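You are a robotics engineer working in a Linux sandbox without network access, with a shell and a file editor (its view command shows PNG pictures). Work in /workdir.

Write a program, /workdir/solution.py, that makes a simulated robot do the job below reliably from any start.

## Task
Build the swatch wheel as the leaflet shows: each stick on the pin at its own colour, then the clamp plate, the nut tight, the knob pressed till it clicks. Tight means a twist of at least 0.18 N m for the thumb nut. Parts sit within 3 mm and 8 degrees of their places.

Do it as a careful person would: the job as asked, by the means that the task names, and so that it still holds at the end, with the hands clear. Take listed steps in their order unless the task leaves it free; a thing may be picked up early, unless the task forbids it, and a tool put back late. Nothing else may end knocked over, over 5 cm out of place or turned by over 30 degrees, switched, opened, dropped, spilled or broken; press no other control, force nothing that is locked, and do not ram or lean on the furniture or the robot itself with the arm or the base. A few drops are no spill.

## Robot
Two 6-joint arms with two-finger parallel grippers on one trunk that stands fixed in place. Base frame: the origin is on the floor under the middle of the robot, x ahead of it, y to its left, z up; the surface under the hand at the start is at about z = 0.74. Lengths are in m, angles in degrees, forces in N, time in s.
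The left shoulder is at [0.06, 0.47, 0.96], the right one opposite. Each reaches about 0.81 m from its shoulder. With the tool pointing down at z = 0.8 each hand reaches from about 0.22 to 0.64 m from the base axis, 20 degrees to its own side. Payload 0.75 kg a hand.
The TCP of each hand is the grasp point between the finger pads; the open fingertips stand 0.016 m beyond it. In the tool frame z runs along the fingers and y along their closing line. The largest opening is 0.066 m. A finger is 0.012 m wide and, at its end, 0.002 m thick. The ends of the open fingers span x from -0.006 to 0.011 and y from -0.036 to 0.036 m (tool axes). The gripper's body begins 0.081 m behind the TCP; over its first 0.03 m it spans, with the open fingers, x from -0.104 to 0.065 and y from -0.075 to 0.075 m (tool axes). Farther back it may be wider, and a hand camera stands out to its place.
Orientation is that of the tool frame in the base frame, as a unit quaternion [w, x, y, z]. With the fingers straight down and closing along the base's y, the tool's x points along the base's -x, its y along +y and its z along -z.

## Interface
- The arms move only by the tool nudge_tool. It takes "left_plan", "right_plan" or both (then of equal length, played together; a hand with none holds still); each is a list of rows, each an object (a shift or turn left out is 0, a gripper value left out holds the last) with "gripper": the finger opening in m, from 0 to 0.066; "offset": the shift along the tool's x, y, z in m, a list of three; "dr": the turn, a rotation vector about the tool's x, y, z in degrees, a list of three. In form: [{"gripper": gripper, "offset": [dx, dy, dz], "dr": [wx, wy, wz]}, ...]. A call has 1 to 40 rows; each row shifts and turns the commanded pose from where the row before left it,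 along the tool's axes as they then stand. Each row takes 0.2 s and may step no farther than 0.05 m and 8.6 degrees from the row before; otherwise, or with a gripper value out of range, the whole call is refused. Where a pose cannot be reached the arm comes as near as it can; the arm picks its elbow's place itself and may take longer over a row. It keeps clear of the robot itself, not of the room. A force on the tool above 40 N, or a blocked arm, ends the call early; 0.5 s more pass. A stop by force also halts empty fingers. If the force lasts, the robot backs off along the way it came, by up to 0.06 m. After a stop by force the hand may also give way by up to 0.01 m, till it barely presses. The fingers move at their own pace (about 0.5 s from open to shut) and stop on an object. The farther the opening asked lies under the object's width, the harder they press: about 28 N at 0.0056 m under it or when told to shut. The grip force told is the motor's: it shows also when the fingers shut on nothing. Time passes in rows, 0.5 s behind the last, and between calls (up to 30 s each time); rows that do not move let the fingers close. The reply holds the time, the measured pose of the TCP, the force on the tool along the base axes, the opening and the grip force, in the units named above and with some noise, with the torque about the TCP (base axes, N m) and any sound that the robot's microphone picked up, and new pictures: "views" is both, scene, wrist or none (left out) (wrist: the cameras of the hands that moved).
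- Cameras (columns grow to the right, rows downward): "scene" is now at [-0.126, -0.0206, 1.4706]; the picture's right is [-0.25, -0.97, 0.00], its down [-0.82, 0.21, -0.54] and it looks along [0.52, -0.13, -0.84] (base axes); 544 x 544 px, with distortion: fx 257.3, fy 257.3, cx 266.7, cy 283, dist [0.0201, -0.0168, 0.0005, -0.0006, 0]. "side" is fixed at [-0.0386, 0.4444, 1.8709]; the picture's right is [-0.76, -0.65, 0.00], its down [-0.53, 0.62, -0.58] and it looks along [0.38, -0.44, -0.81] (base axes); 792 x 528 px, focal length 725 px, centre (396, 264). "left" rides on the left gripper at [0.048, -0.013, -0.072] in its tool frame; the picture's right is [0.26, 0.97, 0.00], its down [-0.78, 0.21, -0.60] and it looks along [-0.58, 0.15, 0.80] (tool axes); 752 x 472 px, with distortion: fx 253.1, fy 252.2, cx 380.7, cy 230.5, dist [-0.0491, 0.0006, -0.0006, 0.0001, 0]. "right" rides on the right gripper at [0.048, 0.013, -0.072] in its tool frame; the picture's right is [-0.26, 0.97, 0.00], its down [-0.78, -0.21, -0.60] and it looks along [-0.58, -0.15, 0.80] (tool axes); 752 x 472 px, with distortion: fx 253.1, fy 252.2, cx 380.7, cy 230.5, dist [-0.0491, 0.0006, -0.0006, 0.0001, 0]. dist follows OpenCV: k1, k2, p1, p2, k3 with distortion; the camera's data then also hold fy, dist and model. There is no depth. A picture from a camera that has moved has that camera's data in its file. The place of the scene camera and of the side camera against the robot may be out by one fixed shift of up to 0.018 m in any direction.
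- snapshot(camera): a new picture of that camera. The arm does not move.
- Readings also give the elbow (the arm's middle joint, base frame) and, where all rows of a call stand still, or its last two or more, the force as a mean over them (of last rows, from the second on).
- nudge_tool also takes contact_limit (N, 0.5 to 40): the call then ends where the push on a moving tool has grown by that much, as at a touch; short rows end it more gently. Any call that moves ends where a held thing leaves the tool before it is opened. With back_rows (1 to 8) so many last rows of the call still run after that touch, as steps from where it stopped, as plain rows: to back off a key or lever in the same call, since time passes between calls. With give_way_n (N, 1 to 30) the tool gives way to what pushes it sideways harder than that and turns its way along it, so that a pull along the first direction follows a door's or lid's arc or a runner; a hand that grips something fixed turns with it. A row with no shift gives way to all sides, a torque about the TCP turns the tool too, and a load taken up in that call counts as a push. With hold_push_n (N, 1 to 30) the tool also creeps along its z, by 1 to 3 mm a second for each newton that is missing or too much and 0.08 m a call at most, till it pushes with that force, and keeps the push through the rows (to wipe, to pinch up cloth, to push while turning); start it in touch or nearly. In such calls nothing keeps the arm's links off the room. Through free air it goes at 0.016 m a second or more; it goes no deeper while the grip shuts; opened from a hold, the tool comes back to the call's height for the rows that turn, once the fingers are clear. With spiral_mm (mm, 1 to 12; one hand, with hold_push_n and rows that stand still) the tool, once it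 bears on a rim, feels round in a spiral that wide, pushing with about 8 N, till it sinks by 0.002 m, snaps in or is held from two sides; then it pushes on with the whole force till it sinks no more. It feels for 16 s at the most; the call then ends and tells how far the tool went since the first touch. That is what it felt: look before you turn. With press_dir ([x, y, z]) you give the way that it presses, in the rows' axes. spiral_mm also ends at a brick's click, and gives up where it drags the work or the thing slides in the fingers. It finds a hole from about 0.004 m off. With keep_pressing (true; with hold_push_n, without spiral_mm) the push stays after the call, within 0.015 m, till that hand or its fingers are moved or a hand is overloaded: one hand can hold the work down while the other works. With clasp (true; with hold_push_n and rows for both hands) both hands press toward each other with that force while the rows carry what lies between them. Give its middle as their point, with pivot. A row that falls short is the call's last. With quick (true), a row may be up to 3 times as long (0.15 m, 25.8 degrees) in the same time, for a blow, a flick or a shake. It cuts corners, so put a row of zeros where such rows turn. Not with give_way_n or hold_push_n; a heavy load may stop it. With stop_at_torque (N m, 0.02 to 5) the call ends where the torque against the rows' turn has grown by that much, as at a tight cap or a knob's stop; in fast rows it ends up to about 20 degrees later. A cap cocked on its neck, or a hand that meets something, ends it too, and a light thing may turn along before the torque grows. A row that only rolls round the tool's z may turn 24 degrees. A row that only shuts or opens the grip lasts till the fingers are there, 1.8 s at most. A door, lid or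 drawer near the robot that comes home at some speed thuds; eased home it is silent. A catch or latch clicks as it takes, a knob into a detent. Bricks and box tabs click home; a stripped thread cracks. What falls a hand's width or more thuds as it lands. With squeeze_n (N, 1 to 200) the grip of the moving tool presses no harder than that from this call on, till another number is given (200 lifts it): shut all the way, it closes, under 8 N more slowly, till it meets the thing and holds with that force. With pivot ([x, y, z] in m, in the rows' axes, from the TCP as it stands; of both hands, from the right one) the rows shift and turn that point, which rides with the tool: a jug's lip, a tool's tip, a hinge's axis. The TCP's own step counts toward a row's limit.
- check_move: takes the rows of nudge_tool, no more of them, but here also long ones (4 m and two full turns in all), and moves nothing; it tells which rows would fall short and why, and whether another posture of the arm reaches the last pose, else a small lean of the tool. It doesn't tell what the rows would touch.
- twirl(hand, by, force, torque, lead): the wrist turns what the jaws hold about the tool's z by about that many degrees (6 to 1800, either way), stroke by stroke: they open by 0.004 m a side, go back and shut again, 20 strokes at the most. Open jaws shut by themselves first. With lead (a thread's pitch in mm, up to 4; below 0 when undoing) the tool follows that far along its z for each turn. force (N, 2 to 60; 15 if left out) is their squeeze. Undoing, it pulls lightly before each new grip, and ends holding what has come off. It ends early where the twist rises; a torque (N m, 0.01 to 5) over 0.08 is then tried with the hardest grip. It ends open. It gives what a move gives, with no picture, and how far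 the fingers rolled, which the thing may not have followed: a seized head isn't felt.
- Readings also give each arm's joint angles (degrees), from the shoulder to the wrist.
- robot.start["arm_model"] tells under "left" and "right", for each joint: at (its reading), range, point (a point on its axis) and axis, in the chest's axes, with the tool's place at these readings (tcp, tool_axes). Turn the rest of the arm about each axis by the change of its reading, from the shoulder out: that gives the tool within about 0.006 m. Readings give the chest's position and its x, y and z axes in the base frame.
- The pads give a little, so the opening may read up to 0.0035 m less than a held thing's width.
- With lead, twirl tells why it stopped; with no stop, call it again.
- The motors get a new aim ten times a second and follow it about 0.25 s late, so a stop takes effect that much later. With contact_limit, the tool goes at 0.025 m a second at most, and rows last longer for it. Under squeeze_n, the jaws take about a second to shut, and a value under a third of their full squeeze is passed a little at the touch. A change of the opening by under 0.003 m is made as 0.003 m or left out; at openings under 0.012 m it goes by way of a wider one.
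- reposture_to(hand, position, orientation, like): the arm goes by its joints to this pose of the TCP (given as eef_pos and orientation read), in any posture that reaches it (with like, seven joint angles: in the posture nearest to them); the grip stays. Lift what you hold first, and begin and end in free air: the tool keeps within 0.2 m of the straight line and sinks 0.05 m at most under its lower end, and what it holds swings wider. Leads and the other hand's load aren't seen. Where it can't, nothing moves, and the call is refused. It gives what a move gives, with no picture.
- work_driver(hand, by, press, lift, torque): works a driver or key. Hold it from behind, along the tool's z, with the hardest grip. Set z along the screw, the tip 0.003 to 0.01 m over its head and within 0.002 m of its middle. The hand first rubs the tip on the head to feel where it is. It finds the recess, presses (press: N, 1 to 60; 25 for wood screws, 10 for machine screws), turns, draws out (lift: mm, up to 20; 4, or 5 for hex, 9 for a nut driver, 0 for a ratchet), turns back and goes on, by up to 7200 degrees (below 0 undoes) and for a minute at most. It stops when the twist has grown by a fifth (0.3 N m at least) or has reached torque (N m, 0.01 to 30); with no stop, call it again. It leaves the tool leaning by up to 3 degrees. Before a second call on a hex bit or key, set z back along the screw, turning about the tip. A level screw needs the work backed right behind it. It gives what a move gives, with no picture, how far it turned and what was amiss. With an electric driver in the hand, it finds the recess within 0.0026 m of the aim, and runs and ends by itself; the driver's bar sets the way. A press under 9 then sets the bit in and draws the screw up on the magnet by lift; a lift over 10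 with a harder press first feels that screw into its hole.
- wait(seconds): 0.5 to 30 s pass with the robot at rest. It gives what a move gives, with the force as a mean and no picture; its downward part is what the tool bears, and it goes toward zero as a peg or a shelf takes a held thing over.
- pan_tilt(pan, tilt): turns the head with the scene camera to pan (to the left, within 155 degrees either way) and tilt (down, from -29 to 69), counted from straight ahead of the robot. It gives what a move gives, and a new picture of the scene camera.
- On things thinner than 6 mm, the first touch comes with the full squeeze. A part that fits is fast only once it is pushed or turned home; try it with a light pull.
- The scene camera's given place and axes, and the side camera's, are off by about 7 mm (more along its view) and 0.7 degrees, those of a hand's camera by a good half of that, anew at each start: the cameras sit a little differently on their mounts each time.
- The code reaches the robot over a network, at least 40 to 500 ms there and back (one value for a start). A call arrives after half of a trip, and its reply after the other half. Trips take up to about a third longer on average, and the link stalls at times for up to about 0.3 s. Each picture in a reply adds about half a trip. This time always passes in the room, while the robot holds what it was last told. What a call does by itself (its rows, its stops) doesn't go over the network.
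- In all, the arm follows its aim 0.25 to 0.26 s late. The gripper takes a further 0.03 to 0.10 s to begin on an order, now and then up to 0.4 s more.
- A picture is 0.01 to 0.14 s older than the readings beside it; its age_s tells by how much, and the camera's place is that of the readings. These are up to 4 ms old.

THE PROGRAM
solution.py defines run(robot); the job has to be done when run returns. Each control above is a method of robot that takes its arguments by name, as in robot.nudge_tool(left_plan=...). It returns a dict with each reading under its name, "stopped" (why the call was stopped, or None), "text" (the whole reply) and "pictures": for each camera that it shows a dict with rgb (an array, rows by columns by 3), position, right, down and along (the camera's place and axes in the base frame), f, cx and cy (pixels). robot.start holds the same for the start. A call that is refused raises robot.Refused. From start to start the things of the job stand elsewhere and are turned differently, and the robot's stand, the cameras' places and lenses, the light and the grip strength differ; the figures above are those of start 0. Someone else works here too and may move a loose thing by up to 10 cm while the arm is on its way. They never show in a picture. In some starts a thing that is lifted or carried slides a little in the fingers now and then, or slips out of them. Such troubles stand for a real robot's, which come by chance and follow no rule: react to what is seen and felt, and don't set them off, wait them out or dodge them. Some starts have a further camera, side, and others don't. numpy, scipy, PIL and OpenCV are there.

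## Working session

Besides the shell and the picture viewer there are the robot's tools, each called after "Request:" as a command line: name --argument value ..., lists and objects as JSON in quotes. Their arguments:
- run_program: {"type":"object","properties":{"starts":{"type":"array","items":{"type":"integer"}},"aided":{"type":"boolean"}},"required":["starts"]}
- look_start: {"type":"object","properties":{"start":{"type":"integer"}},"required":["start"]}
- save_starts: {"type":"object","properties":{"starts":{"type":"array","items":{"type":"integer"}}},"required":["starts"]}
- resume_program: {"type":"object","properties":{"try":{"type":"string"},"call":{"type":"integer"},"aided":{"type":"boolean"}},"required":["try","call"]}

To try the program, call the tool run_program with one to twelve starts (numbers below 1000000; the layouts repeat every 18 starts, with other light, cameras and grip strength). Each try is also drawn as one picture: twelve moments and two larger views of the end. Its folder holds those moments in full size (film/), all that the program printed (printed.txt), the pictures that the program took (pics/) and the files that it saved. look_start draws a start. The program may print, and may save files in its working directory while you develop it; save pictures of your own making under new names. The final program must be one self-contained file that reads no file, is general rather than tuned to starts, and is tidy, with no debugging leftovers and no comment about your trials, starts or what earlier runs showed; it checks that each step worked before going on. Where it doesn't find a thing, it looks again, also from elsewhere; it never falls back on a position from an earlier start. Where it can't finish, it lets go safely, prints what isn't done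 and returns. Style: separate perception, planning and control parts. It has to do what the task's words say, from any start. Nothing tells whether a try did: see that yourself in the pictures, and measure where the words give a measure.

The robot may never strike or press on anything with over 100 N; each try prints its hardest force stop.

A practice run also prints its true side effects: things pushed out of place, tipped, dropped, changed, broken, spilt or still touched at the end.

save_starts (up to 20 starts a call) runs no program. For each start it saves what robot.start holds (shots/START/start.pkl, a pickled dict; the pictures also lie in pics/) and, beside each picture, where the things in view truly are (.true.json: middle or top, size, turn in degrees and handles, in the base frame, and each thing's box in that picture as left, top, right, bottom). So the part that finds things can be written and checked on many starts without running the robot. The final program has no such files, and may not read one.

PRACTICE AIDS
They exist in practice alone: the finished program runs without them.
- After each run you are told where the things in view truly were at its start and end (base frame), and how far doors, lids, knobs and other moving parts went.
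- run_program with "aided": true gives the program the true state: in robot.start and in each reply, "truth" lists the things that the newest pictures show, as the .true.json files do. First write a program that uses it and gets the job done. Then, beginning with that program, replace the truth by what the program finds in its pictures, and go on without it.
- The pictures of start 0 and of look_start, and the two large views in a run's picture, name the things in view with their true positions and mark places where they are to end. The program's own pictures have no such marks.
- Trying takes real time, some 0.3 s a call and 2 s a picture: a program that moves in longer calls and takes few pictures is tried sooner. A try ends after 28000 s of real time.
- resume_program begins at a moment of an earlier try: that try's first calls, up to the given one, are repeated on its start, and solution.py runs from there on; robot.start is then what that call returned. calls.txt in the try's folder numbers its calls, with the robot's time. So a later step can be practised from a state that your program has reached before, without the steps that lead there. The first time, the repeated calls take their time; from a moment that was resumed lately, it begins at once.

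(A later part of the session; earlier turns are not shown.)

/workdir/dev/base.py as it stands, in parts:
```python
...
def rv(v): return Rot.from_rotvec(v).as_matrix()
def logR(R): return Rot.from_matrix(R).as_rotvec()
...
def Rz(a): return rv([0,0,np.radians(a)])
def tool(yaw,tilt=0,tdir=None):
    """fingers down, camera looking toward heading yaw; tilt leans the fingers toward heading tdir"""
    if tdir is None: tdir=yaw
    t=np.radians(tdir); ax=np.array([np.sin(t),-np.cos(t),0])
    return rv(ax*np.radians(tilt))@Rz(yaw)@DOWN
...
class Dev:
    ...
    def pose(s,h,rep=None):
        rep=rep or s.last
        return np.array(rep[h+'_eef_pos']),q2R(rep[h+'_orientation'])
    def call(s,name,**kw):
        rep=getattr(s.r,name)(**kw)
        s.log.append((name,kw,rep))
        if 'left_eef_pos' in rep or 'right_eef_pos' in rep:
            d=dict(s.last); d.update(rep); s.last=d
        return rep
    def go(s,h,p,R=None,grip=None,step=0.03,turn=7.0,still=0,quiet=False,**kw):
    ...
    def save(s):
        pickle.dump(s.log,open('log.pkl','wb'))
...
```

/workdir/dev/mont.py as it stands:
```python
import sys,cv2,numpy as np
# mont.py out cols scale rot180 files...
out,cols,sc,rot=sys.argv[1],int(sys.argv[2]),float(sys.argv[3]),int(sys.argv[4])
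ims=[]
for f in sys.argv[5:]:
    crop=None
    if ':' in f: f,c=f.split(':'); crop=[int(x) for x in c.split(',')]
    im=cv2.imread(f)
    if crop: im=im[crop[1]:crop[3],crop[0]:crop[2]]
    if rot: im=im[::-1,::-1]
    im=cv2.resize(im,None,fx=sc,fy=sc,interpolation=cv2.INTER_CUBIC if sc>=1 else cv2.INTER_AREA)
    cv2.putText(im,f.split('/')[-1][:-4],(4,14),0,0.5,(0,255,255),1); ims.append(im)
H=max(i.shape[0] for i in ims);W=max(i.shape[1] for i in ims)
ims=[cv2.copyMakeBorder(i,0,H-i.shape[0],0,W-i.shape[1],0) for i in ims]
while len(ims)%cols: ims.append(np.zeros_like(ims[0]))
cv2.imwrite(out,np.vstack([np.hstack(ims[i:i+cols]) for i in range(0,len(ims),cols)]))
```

View /workdir/v/a.png

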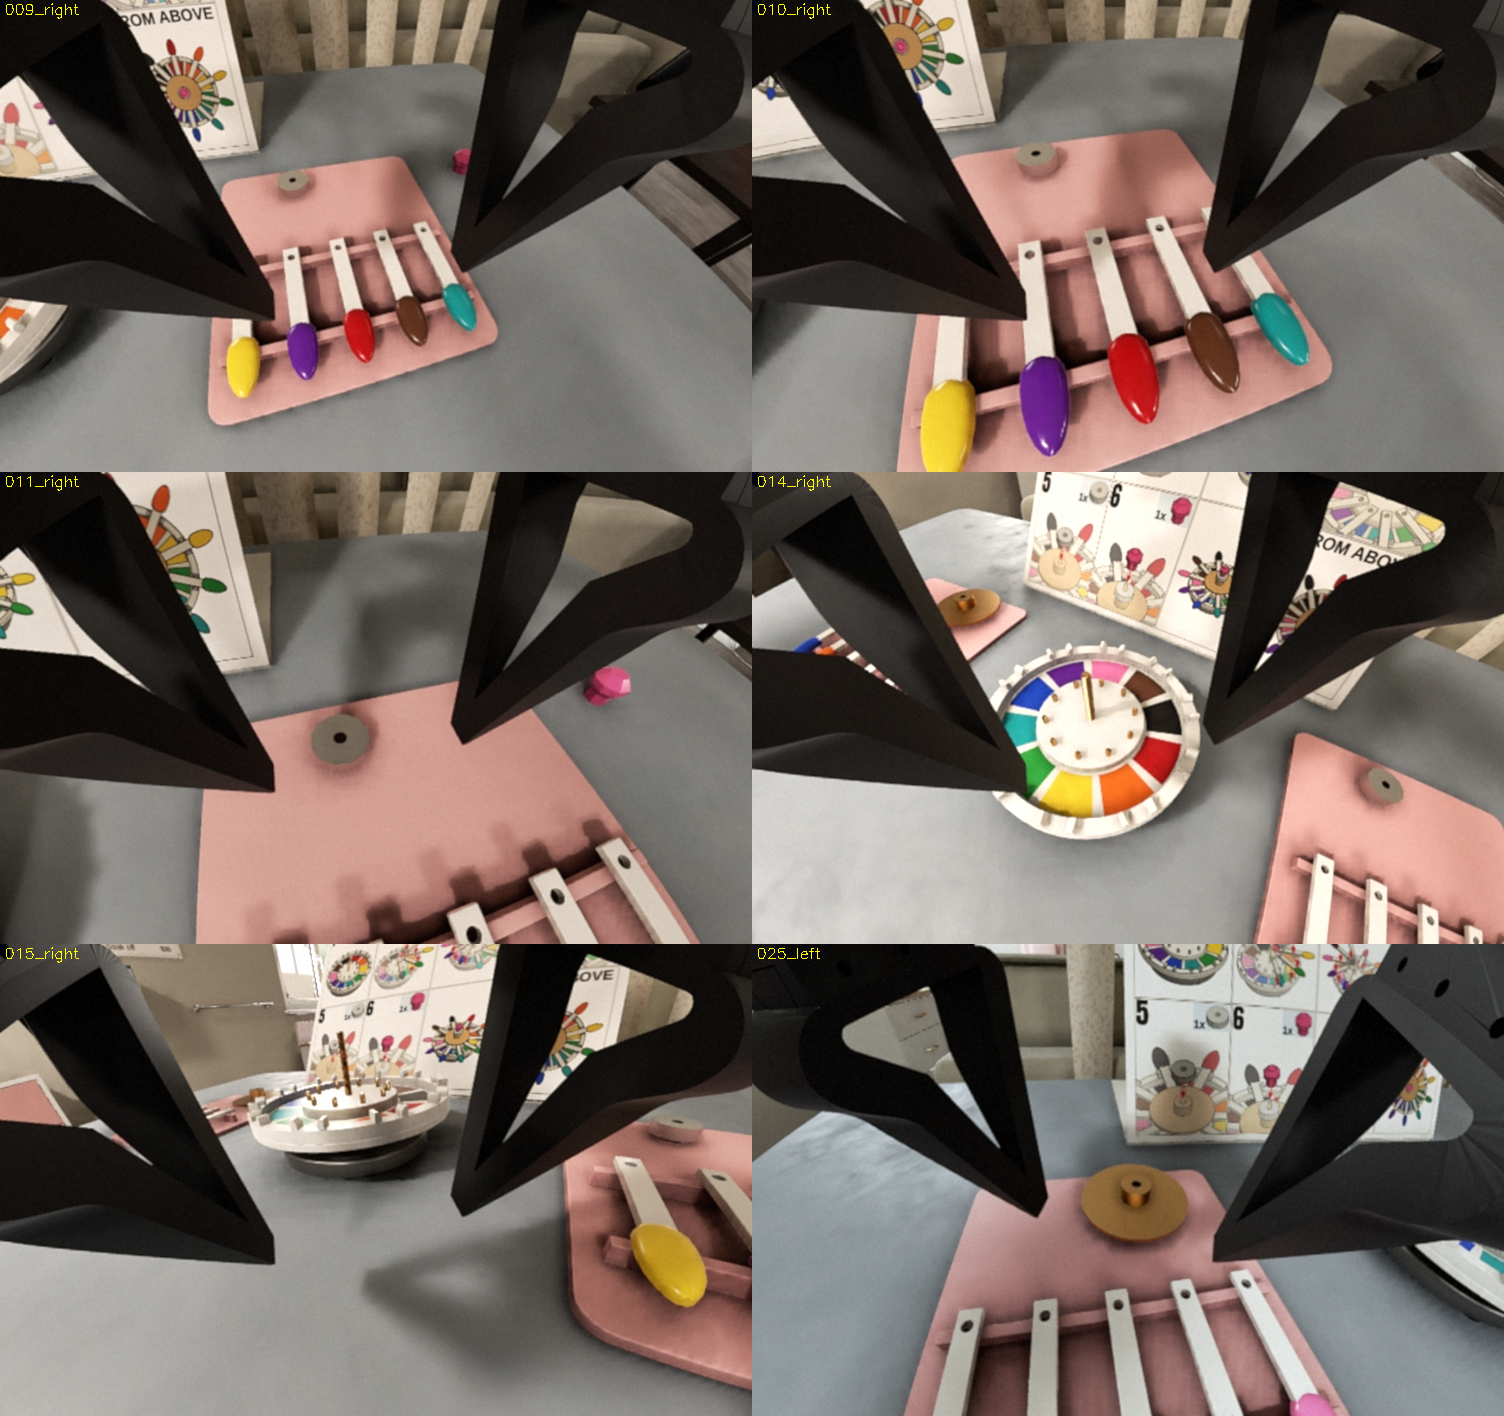

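View /workdir/v/b.png

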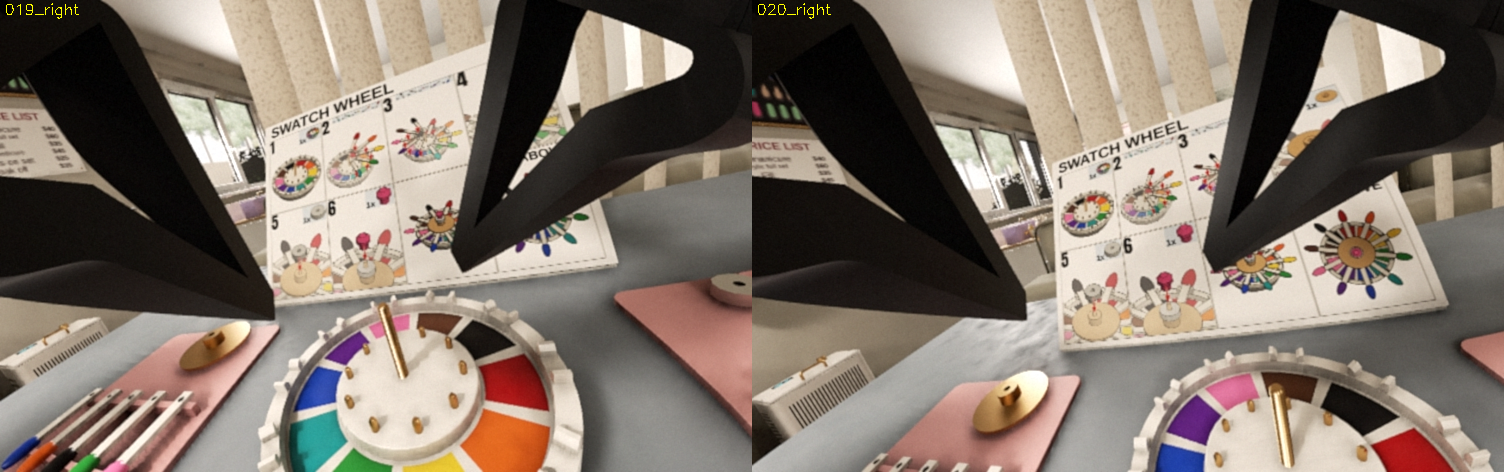

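```bash
cd /workdir; cat > dev/kin.py <<'EOF'
class Kin:
    J=[0,1,3,4,5,6]
    def __init__(s,start,h):
        m=start['arm_model'][h]; c=np.array(start['chest position'])
        s.at=np.array(m['at'])[s.J]; s.range=np.array(m['range'])[s.J]
        s.pt=np.array(m['point'])[s.J]+c; s.ax=np.array(m['axis'])[s.J]; s.ax/=np.linalg.norm(s.ax,axis=1)[:,None]
        s.tcp=np.array(m['tcp'])+c; s.R=Rot.from_matrix(np.array(m['tool_axes']).T).as_matrix()
    def fk(s,q,jac=False):
        R=np.eye(3);t=np.zeros(3);A=[];P=[]
        for i in range(6):
            A.append(R@s.ax[i]);P.append(R@s.pt[i]+t)
            Ri=rv(s.ax[i]*np.radians(q[i]-s.at[i]))
            t=R@(s.pt[i]-Ri@s.pt[i])+t;R=R@Ri
        p=R@s.tcp+t;R=R@s.R
        if not jac: return p,R
        return p,R,np.array([np.r_[np.cross(a,p-o),a] for a,o in zip(A,P)]).T
    def ik(s,p,R,q):
        q=np.array(q,float)
        for _ in range(60):
            pp,RR,J=s.fk(q,True); e=np.r_[p-pp,logR(R@RR.T)]
            if np.abs(e).max()<1e-7: break
            d=np.degrees(np.linalg.solve(J.T@J+1e-6*np.eye(6),J.T@e)); q+=d*min(1,15/np.abs(d).max())
        return q
EOF
cat > dev/e2.py <<'EOF'
def run(robot):
    d=Dev(robot); K=Kin(robot.start,'right'); h='right'
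    def show(tag=''):
        q=np.array(d.last[h+'_joint angles'])[K.J]; qc=K.ik(*d.cmd[h],q); pm,Rm=d.pose(h)
        print(len(d.log)-1,tag,'t',d.last['clock'],'cmd',np.round(d.cmd[h][0]*1e3,1),'pos',np.round(pm*1e3,1),'qc-q',np.round(qc-K.ik(pm,Rm,q),2),'q',q,'F',d.last[h+'_force'])
    try:
        d.go('left',[0.36,0.30,0.95],tool(0))
        d.go(h,[0.40,-0.10,0.90],tool(0)); show()
        for i in range(3): d.call('wait',seconds=1); show('wait')
        for i in range(2): d.call('nudge_tool',right_plan=[{}]); show('still')
        for ax in (2,0,1):
            for sg in (-1,1,-1):
                for i in range(8):
                    p=d.cmd[h][0].copy(); p[ax]+=sg*0.002*(1.5 if ax==2 else 1); d.go(h,p,quiet=True); show(f'ax{ax} {sg}')
                d.call('wait',seconds=2); show('wait')
        for sg in (1,-1):
            for i in range(5):
                d.go(h,d.cmd[h][0],Rz(sg*0.5)@d.cmd[h][1],quiet=True); show('yaw')
        # views of the wheel
        c=np.array([0.546,-0.109,0])
        for yaw in (0,60,120,180):
            R=tool(yaw); f=-R[:,0]
            d.go(h,np.array([0.515,-0.14,0.86]),R,still=2,views='wrist')
        for yaw in (120,40,-40,-110):
            R=tool(yaw); f=-R[:,0]
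            d.go(h,np.array([0.515,-0.14,0.90]),R,still=2,views='wrist')
        d.go(h,[0.47,-0.17,0.86],tool(40),still=2,views='wrist')
        d.go(h,[0.485,-0.16,0.815],tool(40,15),still=2,views='wrist')
        d.go(h,[0.47,-0.17,0.86],tool(0))
        d.go(h,[0.42,-0.11,0.86],tool(0))
        d.go(h,[0.42,-0.11,0.775],tool(0),still=2,views='wrist')
        for g in (0.04,0.02,0.012,0.0):
            d.go(h,d.cmd[h][0],grip=g,still=4,views='wrist')
    finally:
        d.save()
EOF
cat dev/base.py dev/kin.py dev/e2.py > solution.py
```

```text
(no output)
```

Request:
run_program --starts '[0]' --aided true

```text
start 0: the program ran to its end; ended at 166 s after 115 calls; force stops 0; side effects: none; picture: runs/003_start0/film.png
truly, at the start (base frame, m): swatch wheel base middle [0.546, -0.109, 0.784], turned 180.0 degrees; swatch stick middle [0.495, -0.36, 0.759], turned -180.0 degrees; swatch stick middle [0.509, 0.19, 0.759], turned -180.0 degrees; swatch stick middle [0.495, -0.29, 0.759], turned -180.0 degrees; swatch stick middle [0.509, 0.12, 0.759], turned -180.0 degrees; swatch stick middle [0.495, -0.43, 0.759], turned -180.0 degrees; swatch stick middle [0.508, 0.225, 0.759], turned -180.0 degrees; swatch stick middle [0.495, -0.325, 0.759], turned -180.0 degrees; swatch stick middle [0.509, 0.085, 0.759], turned -180.0 degrees; swatch stick middle [0.495, -0.395, 0.759], turned -180.0 degrees; swatch stick middle [0.509, 0.155, 0.759], turned -180.0 degrees; clamp plate middle [0.628, 0.13, 0.756], turned -112.0 degrees; thumb nut middle [0.62, -0.334, 0.752], turned 38.0 degrees; gem knob middle [0.616, -0.514, 0.752], turned -162.0 degrees; right swatch board middle [0.545, -0.36, 0.748], turned -90.0 degrees; left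 swatch board middle [0.558, 0.156, 0.748], turned -90.0 degrees
truly, at the end (base frame, m): swatch wheel base middle [0.552, -0.051, 0.784], turned 177.0 degrees; swatch stick middle [0.495, -0.36, 0.759], turned -180.0 degrees; swatch stick middle [0.509, 0.19, 0.759], turned -180.0 degrees; swatch stick middle [0.495, -0.29, 0.759], turned -180.0 degrees; swatch stick middle [0.509, 0.12, 0.759], turned -180.0 degrees; swatch stick middle [0.495, -0.43, 0.759], turned -180.0 degrees; swatch stick middle [0.508, 0.225, 0.759], turned -180.0 degrees; swatch stick middle [0.495, -0.325, 0.759], turned -180.0 degrees; swatch stick middle [0.509, 0.085, 0.759], turned -180.0 degrees; swatch stick middle [0.495, -0.395, 0.759], turned -180.0 degrees; swatch stick middle [0.509, 0.155, 0.759], turned -180.0 degrees; clamp plate middle [0.628, 0.13, 0.756], turned -112.0 degrees; thumb nut middle [0.62, -0.334, 0.752], turned 38.0 degrees; gem knob middle [0.616, -0.514, 0.752], turned -162.0 degrees; right swatch board middle [0.545, -0.36, 0.748], turned -90.0 degrees; left swatch board middle [0.558, 0.156, 0.748], turned -90.0 degrees
2  0.4 -1. ] deg [-0.1 -0.2 -0.2] F [6.8, 4.4, 3.2] q [36.0, 49.7, 0.0, 49.9, -0.2, 80.4, -23.9] gap 0.066 0.1 
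101 go right [ 0.515 -0.14   0.86 ] err mm [-0.1 -0.4 -0.7] deg [-0.3  0.2 -0.1] F [-13.9, -9.5, -0.9] q [36.0, 49.7, 0.0, 49.9, -0.2, 80.8, -83.9] gap 0.066 0.1 
102 go right [ 0.515 -0.14   0.86 ] err mm [ 0.  -0.5 -0.7] deg [-0.5  0.2 -0.3] F [-3.3, -2.5, 0.0] q [36.0, 49.7, 0.0, 49.9, -0.3, 80.8, -143.6] gap 0.066 0.0 
103 go right [ 0.515 -0.14   0.9  ] err mm [ -0.9  -1.4 -13. ] deg [-1.   1.   0.4] F [-7.2, -4.8, -3.8] q [36.0, 49.4, 0.0, 45.0, -0.3, 87.0, -84.4] gap 0.066 0.1 
104 go right [ 0.515 -0.14   0.9  ] err mm [ -1.1  -0.9 -12.9] deg [-0.9  1.1  0.5] F [8.8, 6.7, -0.4] q [36.0, 49.4, 0.0, 44.9, -0.1, 87.1, -4.6] gap 0.066 0.0 
105 go right [ 0.515 -0.14   0.9  ] err mm [  0.2  -0.9 -11.6] deg [-0.9  0.8  0.1] F [6.7, 5.5, -0.9] q [35.9, 49.4, 0.0, 44.7, -0.2, 87.1, 75.9] gap 0.066 0.1 
106 go right [ 0.515 -0.14   0.9  ] err mm [ -0.6  -0.6 -13.7] deg [-0.8  1.   0.6] F [5.9, 4.2, -0.4] q [35.9, 49.4, 0.0, 45.1, 0.0, 86.8, 145.3] gap 0.066 0.1 
107 go right [ 0.47 -0.17  0.86] err mm [ -1.1  -2.5 -15.8] deg [-1.3  1.3 -0.2] F [12.4, 9.8, -1.7] q [36.1, 38.8, 0.0, 73.3, -0.2, 69.8, -3.6] gap 0.066 0.0 
108 go right [ 0.485 -0.16   0.815] err mm [ -2.6  -2.  -15.8] deg [-1.1  1.5  0.2] F [11.2, 8.8, -4.1] q [35.7, 37.4, 0.0, 86.8, 1.6, 42.8, -5.6] gap 0.066 0.1 
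109 go right [ 0.47 -0.17  0.86] err mm [-0.9 -1.2 -3.8] deg [-0.5  0.2  0.7] F [-7.6, -5.8, -2.2] q [36.3, 37.0, 0.0, 74.1, -0.2, 69.3, 35.5] gap 0.066 0.2 
110 go right [ 0.42 -0.11  0.86] err mm [ 1.9 -1.4 -0.5] deg [-0.2 -0.1  0.3] F [-8.0, -8.2, -0.6] q [44.8, 37.0, 0.0, 73.3, -0.2, 69.7, 44.5] gap 0.066 0.0 
111 go right [ 0.42  -0.11   0.775] err mm [3.9 1.9 5.7] deg [ 0.3 -0.6  0.5] F [0.9, 1.4, 4.4] q [44.9, 44.4, 0.0, 76.1, -0.2, 58.9, 44.5] gap 0.066 0.0 
112 go right [ 0.42  -0.11   0.775] err mm [3.9 1.2 5.1] deg [ 0.2 -0.6 -0.2] F [1.6, 0.7, 3.2] q [44.9, 44.4, 0.0, 76.2, -0.4, 58.8, 45.2] gap 0.04 0.1 
113 go right [ 0.42  -0.11   0.775] err mm [3.7 0.2 3.6] deg [ 0.1 -0.7 -0.1] F [0.7, 0.4, 2.5] q [44.9, 44.4, 0.0, 76.5, -0.4, 58.5, 45.2] gap 0.02 0.1 
114 go right [ 0.42  -0.11   0.775] err mm [3.3 0.6 3.6] deg [ 0.2 -0.6 -0.2] F [-3.7, -3.1, 2.4] q [44.9, 44.4, 0.0, 76.5, -0.3, 58.5, 45.2] gap 0.012 0.1 
115 go right [ 0.42  -0.11   0.775] err mm [3.7 0.6 3.6] deg [ 0.2 -0.7  0. ] F [1.2, 2.5, 3.6] q [44.9, 44.4, 0.0, 76.5, -0.4, 58.5, 45.1] gap 0.0 21.9
```

```bash
cd /workdir; cut -c1-190 runs/003_start0/printed.txt | sed 's/cmd //; s/ F .*//' | head -100; python3 -c "
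import pickle
L=pickle.load(open('runs/003_start0/log.pkl','rb'))
for i,(n,k,r) in enumerate(L):
    for t in r.get('truth',[]):
        if t['name']=='swatch wheel base': print(i,t['centre'],t['yaw'])
"; ls runs/003_start0/pics/*.png
```

```text
1 go left [0.36 0.3  0.95] err mm [ 0.5 -1.3 -4.8] deg [0.  0.8 0. ]
2 go right [ 0.4 -0.1  0.9] err mm [ 0.6 -2.4  2. ] deg [-0.3 -0.2 -0.1]
2  t 5.5 [ 400. -100.  900.] pos [ 400.6 -102.4  902. ] qc-q [ 0.08  0.32 -0.16  0.42 -0.26 -0.15] q [47.3 32.7 72.6 -0.3 74.9 47.5]
3 wait t 7.3 [ 400. -100.  900.] pos [ 400.6 -102.5  902. ] qc-q [ 0.08  0.34 -0.19  0.42 -0.25 -0.14] q [47.3 32.7 72.6 -0.3 74.9 47.5]
4 wait t 9.1 [ 400. -100.  900.] pos [ 400.6 -102.4  902. ] qc-q [ 0.08  0.32 -0.16  0.42 -0.26 -0.15] q [47.3 32.7 72.6 -0.3 74.9 47.5]
5 wait t 10.8 [ 400. -100.  900.] pos [ 400.6 -102.4  902. ] qc-q [ 0.08  0.32 -0.16  0.42 -0.26 -0.15] q [47.3 32.7 72.6 -0.3 74.9 47.5]
6 still t 11.8 [ 400. -100.  900.] pos [ 400.6 -102.4  902. ] qc-q [ 0.08  0.32 -0.16  0.42 -0.26 -0.15] q [47.3 32.7 72.6 -0.3 74.9 47.5]
7 still t 12.8 [ 400. -100.  900.] pos [ 400.6 -102.4  902. ] qc-q [ 0.08  0.32 -0.16  0.42 -0.26 -0.15] q [47.3 32.7 72.6 -0.3 74.9 47.5]
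8 ax2 -1 t 13.8 [ 400. -100.  897.] pos [ 401.1 -101.9  901.6] qc-q [ 0.08  0.44  0.14  0.42 -0.52 -0.15] q [47.3 32.7 72.6 -0.3 74.7 47.5]
9 ax2 -1 t 14.8 [ 400. -100.  894.] pos [ 401.7 -100.8  899.4] qc-q [ 0.07  0.42  0.34  0.35 -0.45 -0.14] q [47.3 33.  72.5 -0.3 74.2 47.5]
10 ax2 -1 t 15.8 [ 400. -100.  891.] pos [402.8 -99.9 897.3] qc-q [ 0.09  0.31  0.71  0.36 -0.55 -0.12] q [47.3 33.1 72.7 -0.3 73.7 47.5]
11 ax2 -1 t 16.8 [ 400. -100.  888.] pos [ 402.6 -100.1  894.5] qc-q [ 0.09  0.39  0.62  0.36 -0.53 -0.13] q [47.3 33.3 72.9 -0.3 73.3 47.5]
12 ax2 -1 t 17.8 [ 400. -100.  885.] pos [402.8 -99.8 891.7] qc-q [ 0.08  0.34  0.75  0.36 -0.61 -0.14] q [47.3 33.5 73.2 -0.3 72.8 47.5]
13 ax2 -1 t 18.8 [ 400. -100.  882.] pos [ 402.6 -100.1  888.7] qc-q [ 0.12  0.48  0.5   0.28 -0.42 -0.08] q [47.3 33.7 73.5 -0.3 72.4 47.5]
14 ax2 -1 t 19.8 [ 400. -100.  879.] pos [402.6 -99.8 885.6] qc-q [ 0.07  0.38  0.66  0.36 -0.56 -0.16] q [47.3 33.9 73.7 -0.3 71.9 47.4]
15 ax2 -1 t 20.7 [ 400. -100.  876.] pos [ 402.5 -100.   882.6] qc-q [ 0.07  0.43  0.57  0.36 -0.53 -0.16] q [47.3 34.1 74.  -0.3 71.5 47.4]
16 wait t 23.5 [ 400. -100.  876.] pos [ 402.5 -100.   882.6] qc-q [ 0.07  0.43  0.57  0.36 -0.53 -0.16] q [47.3 34.1 74.  -0.3 71.5 47.4]
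17 ax2 1 t 24.4 [ 400. -100.  879.] pos [ 402.5 -100.   882.6] qc-q [ 0.07  0.23  0.32  0.36 -0.08 -0.16] q [47.3 34.1 74.  -0.3 71.5 47.4]
18 ax2 1 t 25.4 [ 400. -100.  882.] pos [ 401.4 -101.4  882.5] qc-q [ 0.07 -0.02  0.13  0.42 -0.21 -0.18] q [47.3 34.1 74.  -0.3 72.  47.5]
19 ax2 1 t 26.4 [ 400. -100.  885.] pos [ 401.3 -101.5  883.8] qc-q [ 0.07 -0.21  0.14  0.41 -0.18 -0.17] q [47.3 34.  73.7 -0.3 72.5 47.5]
20 ax2 1 t 27.4 [ 400. -100.  888.] pos [ 400.7 -102.1  884.5] qc-q [ 0.07 -0.3  -0.17  0.41  0.05 -0.17] q [47.3 34.  73.6 -0.3 72.8 47.5]
21 ax2 1 t 28.4 [ 400. -100.  891.] pos [ 400.1 -103.   885.2] qc-q [ 0.12 -0.51 -0.27  0.3  -0.05 -0.08] q [47.3 34.  73.5 -0.3 73.3 47.5]
22 ax2 1 t 29.4 [ 400. -100.  894.] pos [ 399.6 -103.1  886.1] qc-q [ 0.06 -0.73 -0.31  0.38 -0.03 -0.16] q [47.4 34.  73.3 -0.3 73.7 47.5]
23 ax2 1 t 30.4 [ 400. -100.  897.] pos [ 399.8 -102.7  888.2] qc-q [ 0.05 -0.86 -0.26  0.37  0.05 -0.17] q [47.4 34.  72.9 -0.3 74.2 47.5]
24 ax2 1 t 31.4 [ 400. -100.  900.] pos [ 400.1 -102.4  890.3] qc-q [ 0.02 -1.05 -0.1   0.45 -0.   -0.22] q [47.4 34.  72.5 -0.3 74.7 47.5]
25 wait t 34.1 [ 400. -100.  900.] pos [ 400.1 -102.4  890.4] qc-q [ 0.02 -1.04 -0.09  0.45 -0.02 -0.22] q [47.4 34.  72.5 -0.3 74.7 47.5]
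26 ax2 -1 t 35.1 [ 400. -100.  897.] pos [ 400.1 -102.4  890.4] qc-q [ 0.02 -0.87  0.2   0.45 -0.48 -0.22] q [47.4 34.  72.5 -0.3 74.7 47.5]
27 ax2 -1 t 36.1 [ 400. -100.  894.] pos [ 401.3 -101.3  890.4] qc-q [ 0.06 -0.73  0.56  0.39 -0.58 -0.16] q [47.4 34.  72.5 -0.3 74.2 47.5]
28 ax2 -1 t 37.0 [ 400. -100.  891.] pos [ 402.  -100.4  889.6] qc-q [ 0.08 -0.54  0.67  0.32 -0.46 -0.02] q [47.4 34.  72.6 -0.3 73.7 47.5]
29 ax2 -1 t 38.1 [ 400. -100.  888.] pos [ 401.7 -100.7  887.8] qc-q [ 0.04 -0.33  0.53  0.41 -0.46 -0.08] q [47.4 34.  73.  -0.3 73.3 47.5]
30 ax2 -1 t 39.0 [ 400. -100.  885.] pos [ 402.1 -100.5  886.9] qc-q [ 0.06 -0.16  0.66  0.42 -0.6  -0.07] q [47.4 34.  73.1 -0.3 72.9 47.5]
31 ax2 -1 t 40.0 [ 400. -100.  882.] pos [ 402.5 -100.   885.4] qc-q [ 0.08 -0.02  0.71  0.35 -0.55 -0.03] q [47.4 34.1 73.4 -0.3 72.4 47.5]
32 ax2 -1 t 41.0 [ 400. -100.  879.] pos [ 402.2 -100.1  883.1] qc-q [ 0.09  0.15  0.56  0.27 -0.48  0.01] q [47.4 34.1 73.9 -0.3 71.8 47.4]
33 ax2 -1 t 42.0 [ 400. -100.  876.] pos [402.5 -99.6 882.3] qc-q [ 0.04  0.35  0.64  0.36 -0.52 -0.07] q [47.4 34.1 74.  -0.3 71.5 47.5]
34 wait t 44.7 [ 400. -100.  876.] pos [402.4 -99.7 882. ] qc-q [ 0.04  0.36  0.57  0.36 -0.46 -0.07] q [47.4 34.1 74.  -0.3 71.4 47.4]
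35 ax0 -1 t 45.7 [ 398. -100.  876.] pos [ 401.8 -100.5  880.3] qc-q [ 0.22  0.07  0.75  0.36 -0.5   0.11] q [47.4 34.1 74.3 -0.3 71.3 47.5]
36 ax0 -1 t 46.7 [ 396. -100.  876.] pos [ 398.9 -101.3  876.4] qc-q [ 0.19 -0.24  0.5   0.42 -0.36  0.05] q [47.6 34.1 75.  -0.3 70.9 47.7]
37 ax0 -1 t 47.6 [ 394. -100.  876.] pos [ 396.6 -101.5  875. ] qc-q [ 0.21 -0.43  0.55  0.33 -0.46  0.1 ] q [47.7 34.1 75.4 -0.3 70.8 47.8]
38 ax0 -1 t 48.6 [ 392. -100.  876.] pos [ 394.7 -102.   872.3] qc-q [ 0.23 -0.72  0.52  0.4  -0.39  0.1 ] q [47.9 34.2 75.9 -0.3 70.5 48. ]
39 ax0 -1 t 49.5 [ 390. -100.  876.] pos [ 392.2 -101.7  870.5] qc-q [ 0.21 -0.99  0.62  0.3  -0.46 -0.01] q [48.1 34.2 76.3 -0.3 70.4 48.2]
40 ax0 -1 t 50.5 [ 388. -100.  876.] pos [ 389.6 -101.9  868.1] qc-q [ 0.12 -1.28  0.65  0.44 -0.52 -0.15] q [48.3 34.2 76.7 -0.3 70.2 48.4]
41 ax0 -1 t 51.5 [ 386. -100.  876.] pos [ 387.  -102.9  865.1] qc-q [ 0.18 -1.45  0.31  0.34 -0.27 -0.06] q [48.4 34.2 77.3 -0.3 70.  48.6]
42 ax0 -1 t 52.5 [ 384. -100.  876.] pos [ 384.9 -103.1  863.2] qc-q [ 0.2  -1.77  0.48  0.32 -0.44 -0.03] q [48.6 34.2 77.7 -0.3 69.8 48.7]
43 wait t 55.2 [ 384. -100.  876.] pos [ 384.8 -103.1  863.2] qc-q [ 0.19 -1.75  0.46  0.32 -0.43 -0.04] q [48.6 34.2 77.7 -0.3 69.8 48.7]
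44 ax0 1 t 56.2 [ 386. -100.  876.] pos [ 384.8 -103.2  863.1] qc-q [ 0.02 -1.49 -0.02  0.32 -0.21 -0.21] q [48.6 34.2 77.8 -0.3 69.8 48.7]
45 ax0 1 t 57.2 [ 388. -100.  876.] pos [ 385.7 -102.9  863.6] qc-q [-0.1  -1.25 -0.34  0.33  0.03 -0.33] q [48.6 34.2 77.6 -0.3 69.8 48.7]
46 ax0 1 t 58.2 [ 390. -100.  876.] pos [ 387.9 -102.7  865.4] qc-q [-0.11 -0.95 -0.5   0.35  0.21 -0.46] q [48.4 34.2 77.3 -0.3 69.9 48.6]
47 ax0 1 t 59.1 [ 392. -100.  876.] pos [ 390.5 -101.9  868.5] qc-q [-0.12 -0.8  -0.13  0.36 -0.15 -0.48] q [48.2 34.2 76.7 -0.3 70.2 48.5]
48 ax0 1 t 60.1 [ 394. -100.  876.] pos [ 392.8 -101.7  870.8] qc-q [-0.12 -0.48 -0.22  0.39 -0.06 -0.48] q [48.1 34.1 76.2 -0.3 70.4 48.3]
49 ax0 1 t 61.1 [ 396. -100.  876.] pos [ 394.8 -101.4  872.9] qc-q [-0.11 -0.2  -0.28  0.32 -0.02 -0.45] q [47.9 34.1 75.8 -0.3 70.5 48.1]
50 ax0 1 t 62.0 [ 398. -100.  876.] pos [ 396.9 -101.5  874.5] qc-q [-0.13  0.08 -0.45  0.42  0.1  -0.39] q [47.7 34.1 75.4 -0.3 70.7 47.9]
51 ax0 1 t 63.0 [ 400. -100.  876.] pos [ 399.8 -100.7  877.8] qc-q [-0.09  0.35 -0.26  0.35  0.06 -0.32] q [47.5 34.1 74.8 -0.3 71.  47.7]
52 wait t 65.7 [ 400. -100.  876.] pos [ 399.9 -100.7  877.8] qc-q [-0.09  0.34 -0.24  0.35  0.05 -0.31] q [47.5 34.1 74.8 -0.3 71.  47.7]
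53 ax0 -1 t 66.8 [ 398. -100.  876.] pos [ 399.9 -100.6  877.8] qc-q [ 0.07  0.06  0.26  0.35 -0.17 -0.15] q [47.5 34.2 74.7 -0.3 71.  47.7]
54 ax0 -1 t 67.8 [ 396. -100.  876.] pos [ 398.9 -101.8  876.3] qc-q [ 0.22 -0.17  0.36  0.42 -0.29 -0.03] q [47.5 34.2 75.  -0.3 70.9 47.7]
55 ax0 -1 t 68.8 [ 394. -100.  876.] pos [ 396.7 -101.3  874.5] qc-q [ 0.21 -0.5   0.58  0.33 -0.42  0.1 ] q [47.7 34.2 75.4 -0.3 70.8 47.8]
56 ax0 -1 t 69.8 [ 392. -100.  876.] pos [ 394.3 -102.2  871.7] qc-q [ 0.25 -0.74  0.42  0.31 -0.35  0.14] q [47.9 34.2 76.  -0.3 70.5 48. ]
57 ax0 -1 t 70.8 [ 390. -100.  876.] pos [ 391.8 -101.7  869.8] qc-q [ 0.14 -1.05  0.58  0.38 -0.45 -0.1 ] q [48.1 34.2 76.4 -0.3 70.3 48.2]
58 ax0 -1 t 71.8 [ 388. -100.  876.] pos [ 390.2 -102.1  868. ] qc-q [ 0.18 -1.23  0.53  0.46 -0.3  -0.1 ] q [48.2 34.2 76.7 -0.3 70.2 48.3]
59 ax0 -1 t 72.7 [ 386. -100.  876.] pos [ 387.5 -102.8  865.5] qc-q [ 0.19 -1.55  0.58  0.42 -0.51 -0.08] q [48.4 34.2 77.2 -0.3 70.  48.6]
60 ax0 -1 t 73.7 [ 384. -100.  876.] pos [ 384.7 -102.7  863.1] qc-q [ 0.15 -1.81  0.53  0.31 -0.45 -0.08] q [48.6 34.2 77.7 -0.3 69.8 48.8]
61 wait t 76.5 [ 384. -100.  876.] pos [ 384.6 -102.8  863.1] qc-q [ 0.15 -1.78  0.48  0.31 -0.43 -0.08] q [48.6 34.2 77.7 -0.3 69.8 48.8]
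62 ax1 -1 t 77.5 [ 384. -102.  876.] pos [ 383.6 -103.9  861.2] qc-q [-0.03 -2.09  0.64  0.38 -0.51 -0.29] q [48.6 34.2 78.1 -0.3 69.7 48.8]
63 ax1 -1 t 78.5 [ 384. -104.  876.] pos [ 382.8 -104.9  861. ] qc-q [-0.18 -2.15  0.69  0.38 -0.51 -0.44] q [48.6 33.9 78.6 -0.3 69.5 48.8]
64 ax1 -1 t 79.7 [ 384. -106.  876.] pos [ 382.8 -107.2  861.4] qc-q [-0.16 -2.08  0.63  0.39 -0.52 -0.53] q [48.5 33.6 79.1 -0.3 69.2 48.7]
65 ax1 -1 t 80.7 [ 384. -108.  876.] pos [ 383.1 -108.7  860.8] qc-q [-0.14 -2.18  0.67  0.31 -0.38 -0.49] q [48.3 33.5 79.5 -0.3 69.  48.6]
66 ax1 -1 t 81.6 [ 384. -110.  876.] pos [ 384.  -111.3  861.5] qc-q [-0.02 -2.15  0.76  0.32 -0.49 -0.37] q [48.1 33.1 79.9 -0.3 68.8 48.3]
67 ax1 -1 t 82.6 [ 384. -112.  876.] pos [ 383.4 -113.5  861.1] qc-q [-0.06 -2.08  0.55  0.33 -0.35 -0.42] q [47.9 32.8 80.6 -0.3 68.5 48.2]
68 ax1 -1 t 83.6 [ 384. -114.  876.] pos [ 383.2 -115.5  861.2] qc-q [-0.08 -2.05  0.5   0.34 -0.33 -0.33] q [47.8 32.5 81.1 -0.3 68.3 48. ]
69 ax1 -1 t 84.6 [ 384. -116.  876.] pos [ 383.4 -117.   861.3] qc-q [-0.1  -2.14  0.67  0.34 -0.41 -0.35] q [47.6 32.3 81.4 -0.3 68.2 47.8]
70 wait t 87.3 [ 384. -116.  876.] pos [ 383.6 -117.1  861.3] qc-q [-0.08 -2.15  0.69  0.34 -0.42 -0.33] q [47.6 32.3 81.4 -0.3 68.2 47.8]
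71 ax1 1 t 88.3 [ 384. -114.  876.] pos [ 383.6 -117.1  861.3] qc-q [ 0.08 -1.88  0.22  0.34 -0.22 -0.17] q [47.6 32.3 81.4 -0.3 68.2 47.8]
72 ax1 1 t 89.2 [ 384. -112.  876.] pos [ 383.5 -116.4  862.1] qc-q [ 0.18 -1.62 -0.06  0.34 -0.2  -0.07] q [47.7 32.3 81.3 -0.3 68.2 47.8]
73 ax1 1 t 90.2 [ 384. -110.  876.] pos [ 383.8 -114.2  864. ] qc-q [ 0.18 -1.32 -0.18  0.35 -0.06  0.05] q [47.8 32.3 80.8 -0.3 68.4 48. ]
74 ax1 1 t 91.2 [ 384. -108.  876.] pos [ 383.2 -112.7  865. ] qc-q [ 0.16 -0.99 -0.54  0.36  0.14 -0.09] q [48.  32.3 80.6 -0.3 68.5 48.1]
75 ax1 1 t 92.2 [ 384. -106.  876.] pos [ 384.  -109.9  868. ] qc-q [ 0.13 -0.71 -0.41  0.46  0.12 -0.16] q [48.2 32.3 80.  -0.3 68.7 48.3]
76 ax1 1 t 93.1 [ 384. -104.  876.] pos [ 384.4 -107.6  870.6] qc-q [ 0.2  -0.49 -0.26  0.3  -0.08 -0.02] q [48.3 32.3 79.5 -0.3 69.  48.5]
77 ax1 1 t 94.1 [ 384. -102.  876.] pos [ 384.3 -105.5  872.7] qc-q [ 0.15 -0.17 -0.38  0.4  -0.04 -0.11] q [48.5 32.3 79.1 -0.3 69.2 48.6]
78 ax1 1 t 95.1 [ 384. -100.  876.] pos [ 384.7 -103.4  874.9] qc-q [ 0.2   0.2  -0.57  0.33  0.19 -0.04] q [48.6 32.3 78.6 -0.3 69.4 48.7]
79 wait t 97.9 [ 384. -100.  876.] pos [ 384.8 -103.3  875. ] qc-q [ 0.2   0.18 -0.51  0.33  0.16 -0.04] q [48.6 32.3 78.6 -0.3 69.4 48.7]
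80 ax1 -1 t 98.9 [ 384. -102.  876.] pos [ 384.8 -103.3  875. ] qc-q [ 0.04 -0.11 -0.02  0.33 -0.06 -0.19] q [48.6 32.3 78.6 -0.3 69.4 48.7]
81 ax1 -1 t 99.9 [ 384. -104.  876.] pos [ 384.5 -103.7  874.5] qc-q [-0.1  -0.44  0.46  0.32 -0.37 -0.33] q [48.6 32.3 78.7 -0.3 69.4 48.7]
82 ax1 -1 t 100.9 [ 384. -106.  876.] pos [ 385.  -105.8  873.1] qc-q [-0.08 -0.75  0.72  0.4  -0.56 -0.45] q [48.4 32.3 79.  -0.3 69.3 48.7]
83 ax1 -1 t 101.8 [ 384. -108.  876.] pos [ 384.7 -107.9  870.4] qc-q [-0.06 -1.06  0.69  0.3  -0.46 -0.4 ] q [48.2 32.3 79.5 -0.3 69.  48.5]
84 ax1 -1 t 102.8 [ 384. -110.  876.] pos [ 384.6 -109.7  868.9] qc-q [-0.11 -1.35  0.89  0.37 -0.61 -0.48] q [48.1 32.3 79.8 -0.3 68.9 48.4]
85 ax1 -1 t 103.8 [ 384. -112.  876.] pos [ 384.1 -112.4  866.3] qc-q [-0.1  -1.49  0.6   0.37 -0.34 -0.47] q [48.  32.3 80.4 -0.3 68.7 48.2]
86 ax1 -1 t 104.8 [ 384. -114.  876.] pos [ 383.3 -115.1  863.1] qc-q [-0.11 -1.86  0.57  0.34 -0.42 -0.47] q [47.8 32.3 81.  -0.3 68.4 48. ]
87 ax1 -1 t 105.8 [ 384. -116.  876.] pos [ 382.5 -117.   862. ] qc-q [-0.18 -1.97  0.52  0.34 -0.43 -0.43] q [47.7 32.2 81.6 -0.3 68.2 47.9]
88 wait t 108.6 [ 384. -116.  876.] pos [ 382.5 -117.1  862. ] qc-q [-0.18 -1.96  0.49  0.34 -0.42 -0.42] q [47.7 32.1 81.6 -0.3 68.2 47.9]
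89 yaw t 109.6 [ 384. -116.  876.] pos [ 382.8 -117.1  862. ] qc-q [-0.19 -1.95  0.47  0.44 -0.33 -0.51] q [47.7 32.1 81.6 -0.4 68.1 47.5]
90 yaw t 110.7 [ 384. -116.  876.] pos [ 383.2 -117.   862.1] qc-q [-0.16 -1.9   0.41  0.45 -0.15 -0.65] q [47.7 32.1 81.6 -0.4 68.  47.2]
91 yaw t 111.6 [ 384. -116.  876.] pos [ 383.2 -118.3  862.2] qc-q [ 0.   -1.71  0.1   0.29 -0.02 -0.35] q [47.6 31.9 81.9 -0.3 67.8 46.4]
92 yaw t 112.6 [ 384. -116.  876.] pos [ 383.  -118.2  862.1] qc-q [ 0.04 -1.7   0.07  0.13  0.01 -0.18] q [47.5 31.9 82.  -0.2 67.8 45.8]
93 yaw t 113.6 [ 384. -116.  876.] pos [ 383.2 -119.4  862.1] qc-q [ 0.02 -1.67  0.01  0.47 -0.13 -0.6 ] q [47.5 31.9 82.  -0.5 67.9 45.7]
94 yaw t 114.6 [ 384. -116.  876.] pos [ 382.8 -119.   862.1] qc-q [ 0.02 -1.68  0.02  0.3  -0.13 -0.15] q [47.5 31.9 82.  -0.3 67.9 45.6]
95 yaw t 115.5 [ 384. -116.  876.] pos [ 382.9 -119.   862.1] qc-q [ 0.03 -1.69  0.04  0.29 -0.14  0.02] q [47.5 31.9 82.  -0.3 68.  46.1]
96 yaw t 116.6 [ 384. -116.  876.] pos [ 383.  -119.1  862.1] qc-q [ 0.02 -1.74  0.13  0.37 -0.27  0.02] q [47.5 31.9 82.  -0.4 68.  46.5]
97 yaw t 117.5 [ 384. -116.  876.] pos [ 383.1 -119.2  862.1] qc-q [ 0.   -1.69  0.05  0.45 -0.15  0.02] q [47.5 31.9 82.  -0.4 68.  47. ]
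98 yaw t 118.5 [ 384. -116.  876.] pos [ 383.2 -119.3  862.1] qc-q [ 0.02 -1.69  0.05  0.44 -0.15  0.08] q [47.5 31.9 82.  -0.5 68.  47.4]
99 go right [ 0.515 -0.14   0.86 ] err mm [0.  1.  2.1] deg [-0.2 -0.5  0.1]
0 [0.546, -0.109, 0.784] 180.0
1 [0.546, -0.109, 0.784] 180.0
2 [0.546, -0.109, 0.784] 180.0
3 [0.546, -0.109, 0.784] 180.0
4 [0.546, -0.109, 0.784] 180.0
5 [0.546, -0.109, 0.784] 180.0
6 [0.546, -0.109, 0.784] 180.0
7 [0.546, -0.109, 0.784] 180.0
8 [0.546, -0.109, 0.784] 180.0
9 [0.546, -0.109, 0.784] 180.0
10 [0.546, -0.109, 0.784] 180.0
11 [0.546, -0.109, 0.784] 180.0
12 [0.546, -0.109, 0.784] 180.0
13 [0.546, -0.109, 0.784] 180.0
14 [0.546, -0.109, 0.784] 180.0
15 [0.546, -0.109, 0.784] 180.0
16 [0.546, -0.109, 0.784] 180.0
17 [0.546, -0.109, 0.784] 180.0
18 [0.546, -0.109, 0.784] 180.0
19 [0.546, -0.109, 0.784] 180.0
20 [0.546, -0.109, 0.784] 180.0
21 [0.546, -0.109, 0.784] 180.0
22 [0.546, -0.109, 0.784] 180.0
23 [0.546, -0.109, 0.784] 180.0
24 [0.546, -0.109, 0.784] 180.0
25 [0.546, -0.109, 0.784] 180.0
26 [0.546, -0.109, 0.784] 180.0
27 [0.546, -0.109, 0.784] 180.0
28 [0.546, -0.109, 0.784] 180.0
29 [0.546, -0.109, 0.784] 180.0
30 [0.546, -0.109, 0.784] 180.0
31 [0.546, -0.109, 0.784] 180.0
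32 [0.546, -0.109, 0.784] 180.0
33 [0.546, -0.109, 0.784] 180.0
34 [0.546, -0.109, 0.784] 180.0
35 [0.546, -0.109, 0.784] 180.0
36 [0.546, -0.109, 0.784] 180.0
37 [0.546, -0.109, 0.784] 180.0
38 [0.546, -0.109, 0.784] 180.0
39 [0.546, -0.109, 0.784] 180.0
40 [0.546, -0.109, 0.784] 180.0
41 [0.546, -0.109, 0.784] 180.0
42 [0.546, -0.109, 0.784] 180.0
43 [0.546, -0.109, 0.784] 180.0
44 [0.546, -0.109, 0.784] 180.0
45 [0.546, -0.109, 0.784] 180.0
46 [0.546, -0.109, 0.784] 180.0
47 [0.546, -0.109, 0.784] 180.0
48 [0.546, -0.109, 0.784] 180.0
49 [0.546, -0.109, 0.784] 180.0
50 [0.546, -0.109, 0.784] 180.0
51 [0.546, -0.109, 0.784] 180.0
52 [0.546, -0.109, 0.784] 180.0
53 [0.546, -0.109, 0.784] 180.0
54 [0.546, -0.109, 0.784] 180.0
55 [0.546, -0.109, 0.784] 180.0
56 [0.546, -0.109, 0.784] 180.0
57 [0.546, -0.109, 0.784] 180.0
58 [0.546, -0.109, 0.784] 180.0
59 [0.546, -0.109, 0.784] 180.0
60 [0.546, -0.109, 0.784] 180.0
61 [0.546, -0.109, 0.784] 180.0
62 [0.546, -0.109, 0.784] 180.0
63 [0.546, -0.109, 0.784] 180.0
64 [0.546, -0.109, 0.784] 180.0
65 [0.546, -0.109, 0.784] 180.0
66 [0.546, -0.109, 0.784] 180.0
67 [0.546, -0.109, 0.784] 180.0
68 [0.546, -0.109, 0.784] 180.0
69 [0.546, -0.109, 0.784] 180.0
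70 [0.546, -0.109, 0.784] 180.0
71 [0.546, -0.109, 0.784] 180.0
72 [0.546, -0.109, 0.784] 180.0
73 [0.546, -0.109, 0.784] 180.0
74 [0.546, -0.109, 0.784] 180.0
75 [0.546, -0.109, 0.784] 180.0
76 [0.546, -0.109, 0.784] 180.0
77 [0.546, -0.109, 0.784] 180.0
78 [0.546, -0.109, 0.784] 180.0
79 [0.546, -0.109, 0.784] 180.0
80 [0.546, -0.109, 0.784] 180.0
81 [0.546, -0.109, 0.784] 180.0
82 [0.546, -0.109, 0.784] 180.0
83 [0.546, -0.109, 0.784] 180.0
84 [0.546, -0.109, 0.784] 180.0
85 [0.546, -0.109, 0.784] 180.0
86 [0.546, -0.109, 0.784] 180.0
87 [0.546, -0.109, 0.784] 180.0
88 [0.546, -0.109, 0.784] 180.0
89 [0.546, -0.109, 0.784] 180.0
90 [0.546, -0.109, 0.784] 180.0
91 [0.546, -0.109, 0.784] 180.0
92 [0.546, -0.109, 0.784] 180.0
93 [0.546, -0.109, 0.784] 180.0
94 [0.546, -0.109, 0.784] 180.0
95 [0.546, -0.109, 0.784] 180.0
96 [0.546, -0.109, 0.784] 180.0
97 [0.546, -0.109, 0.784] 180.0
98 [0.546, -0.109, 0.784] 180.0
99 [0.552, -0.051, 0.784] 177.0
100 [0.552, -0.051, 0.784] 177.0
101 [0.552, -0.051, 0.784] 177.0
102 [0.552, -0.051, 0.784] 177.0
103 [0.552, -0.051, 0.784] 177.0
104 [0.552, -0.051, 0.784] 177.0
105 [0.552, -0.051, 0.784] 177.0
106 [0.552, -0.051, 0.784] 177.0
107 [0.552, -0.051, 0.784] 177.0
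108 [0.552, -0.051, 0.784] 177.0
109 [0.552, -0.051, 0.784] 177.0
110 [0.552, -0.051, 0.784] 177.0
111 [0.552, -0.051, 0.784] 177.0
112 [0.552, -0.051, 0.784] 177.0
113 [0.552, -0.051, 0.784] 177.0
114 [0.552, -0.051, 0.784] 177.0
115 [0.552, -0.051, 0.784] 177.0
runs/003_start0/pics/000_left.png
runs/003_start0/pics/000_right.png
runs/003_start0/pics/000_scene.png
runs/003_start0/pics/000_side.png
runs/003_start0/pics/119_right.png
runs/003_start0/pics/120_right.png
runs/003_start0/pics/122_right.png
runs/003_start0/pics/123_right.png
runs/003_start0/pics/124_right.png
runs/003_start0/pics/126_right.png
runs/003_start0/pics/127_right.png
runs/003_start0/pics/129_right.png
runs/003_start0/pics/130_right.png
runs/003_start0/pics/132_right.png
runs/003_start0/pics/135_right.png
runs/003_start0/pics/136_right.png
runs/003_start0/pics/138_right.png
runs/003_start0/pics/139_right.png
runs/003_start0/pics/140_right.png
```

```bash
cd /workdir; P=runs/003_start0/pics; python3 dev/mont.py v/a.png 2 1 1 $P/120_right.png $P/122_right.png $P/123_right.png $P/132_right.png $P/135_right.png $P/139_right.png
```

```text
(no output)
```

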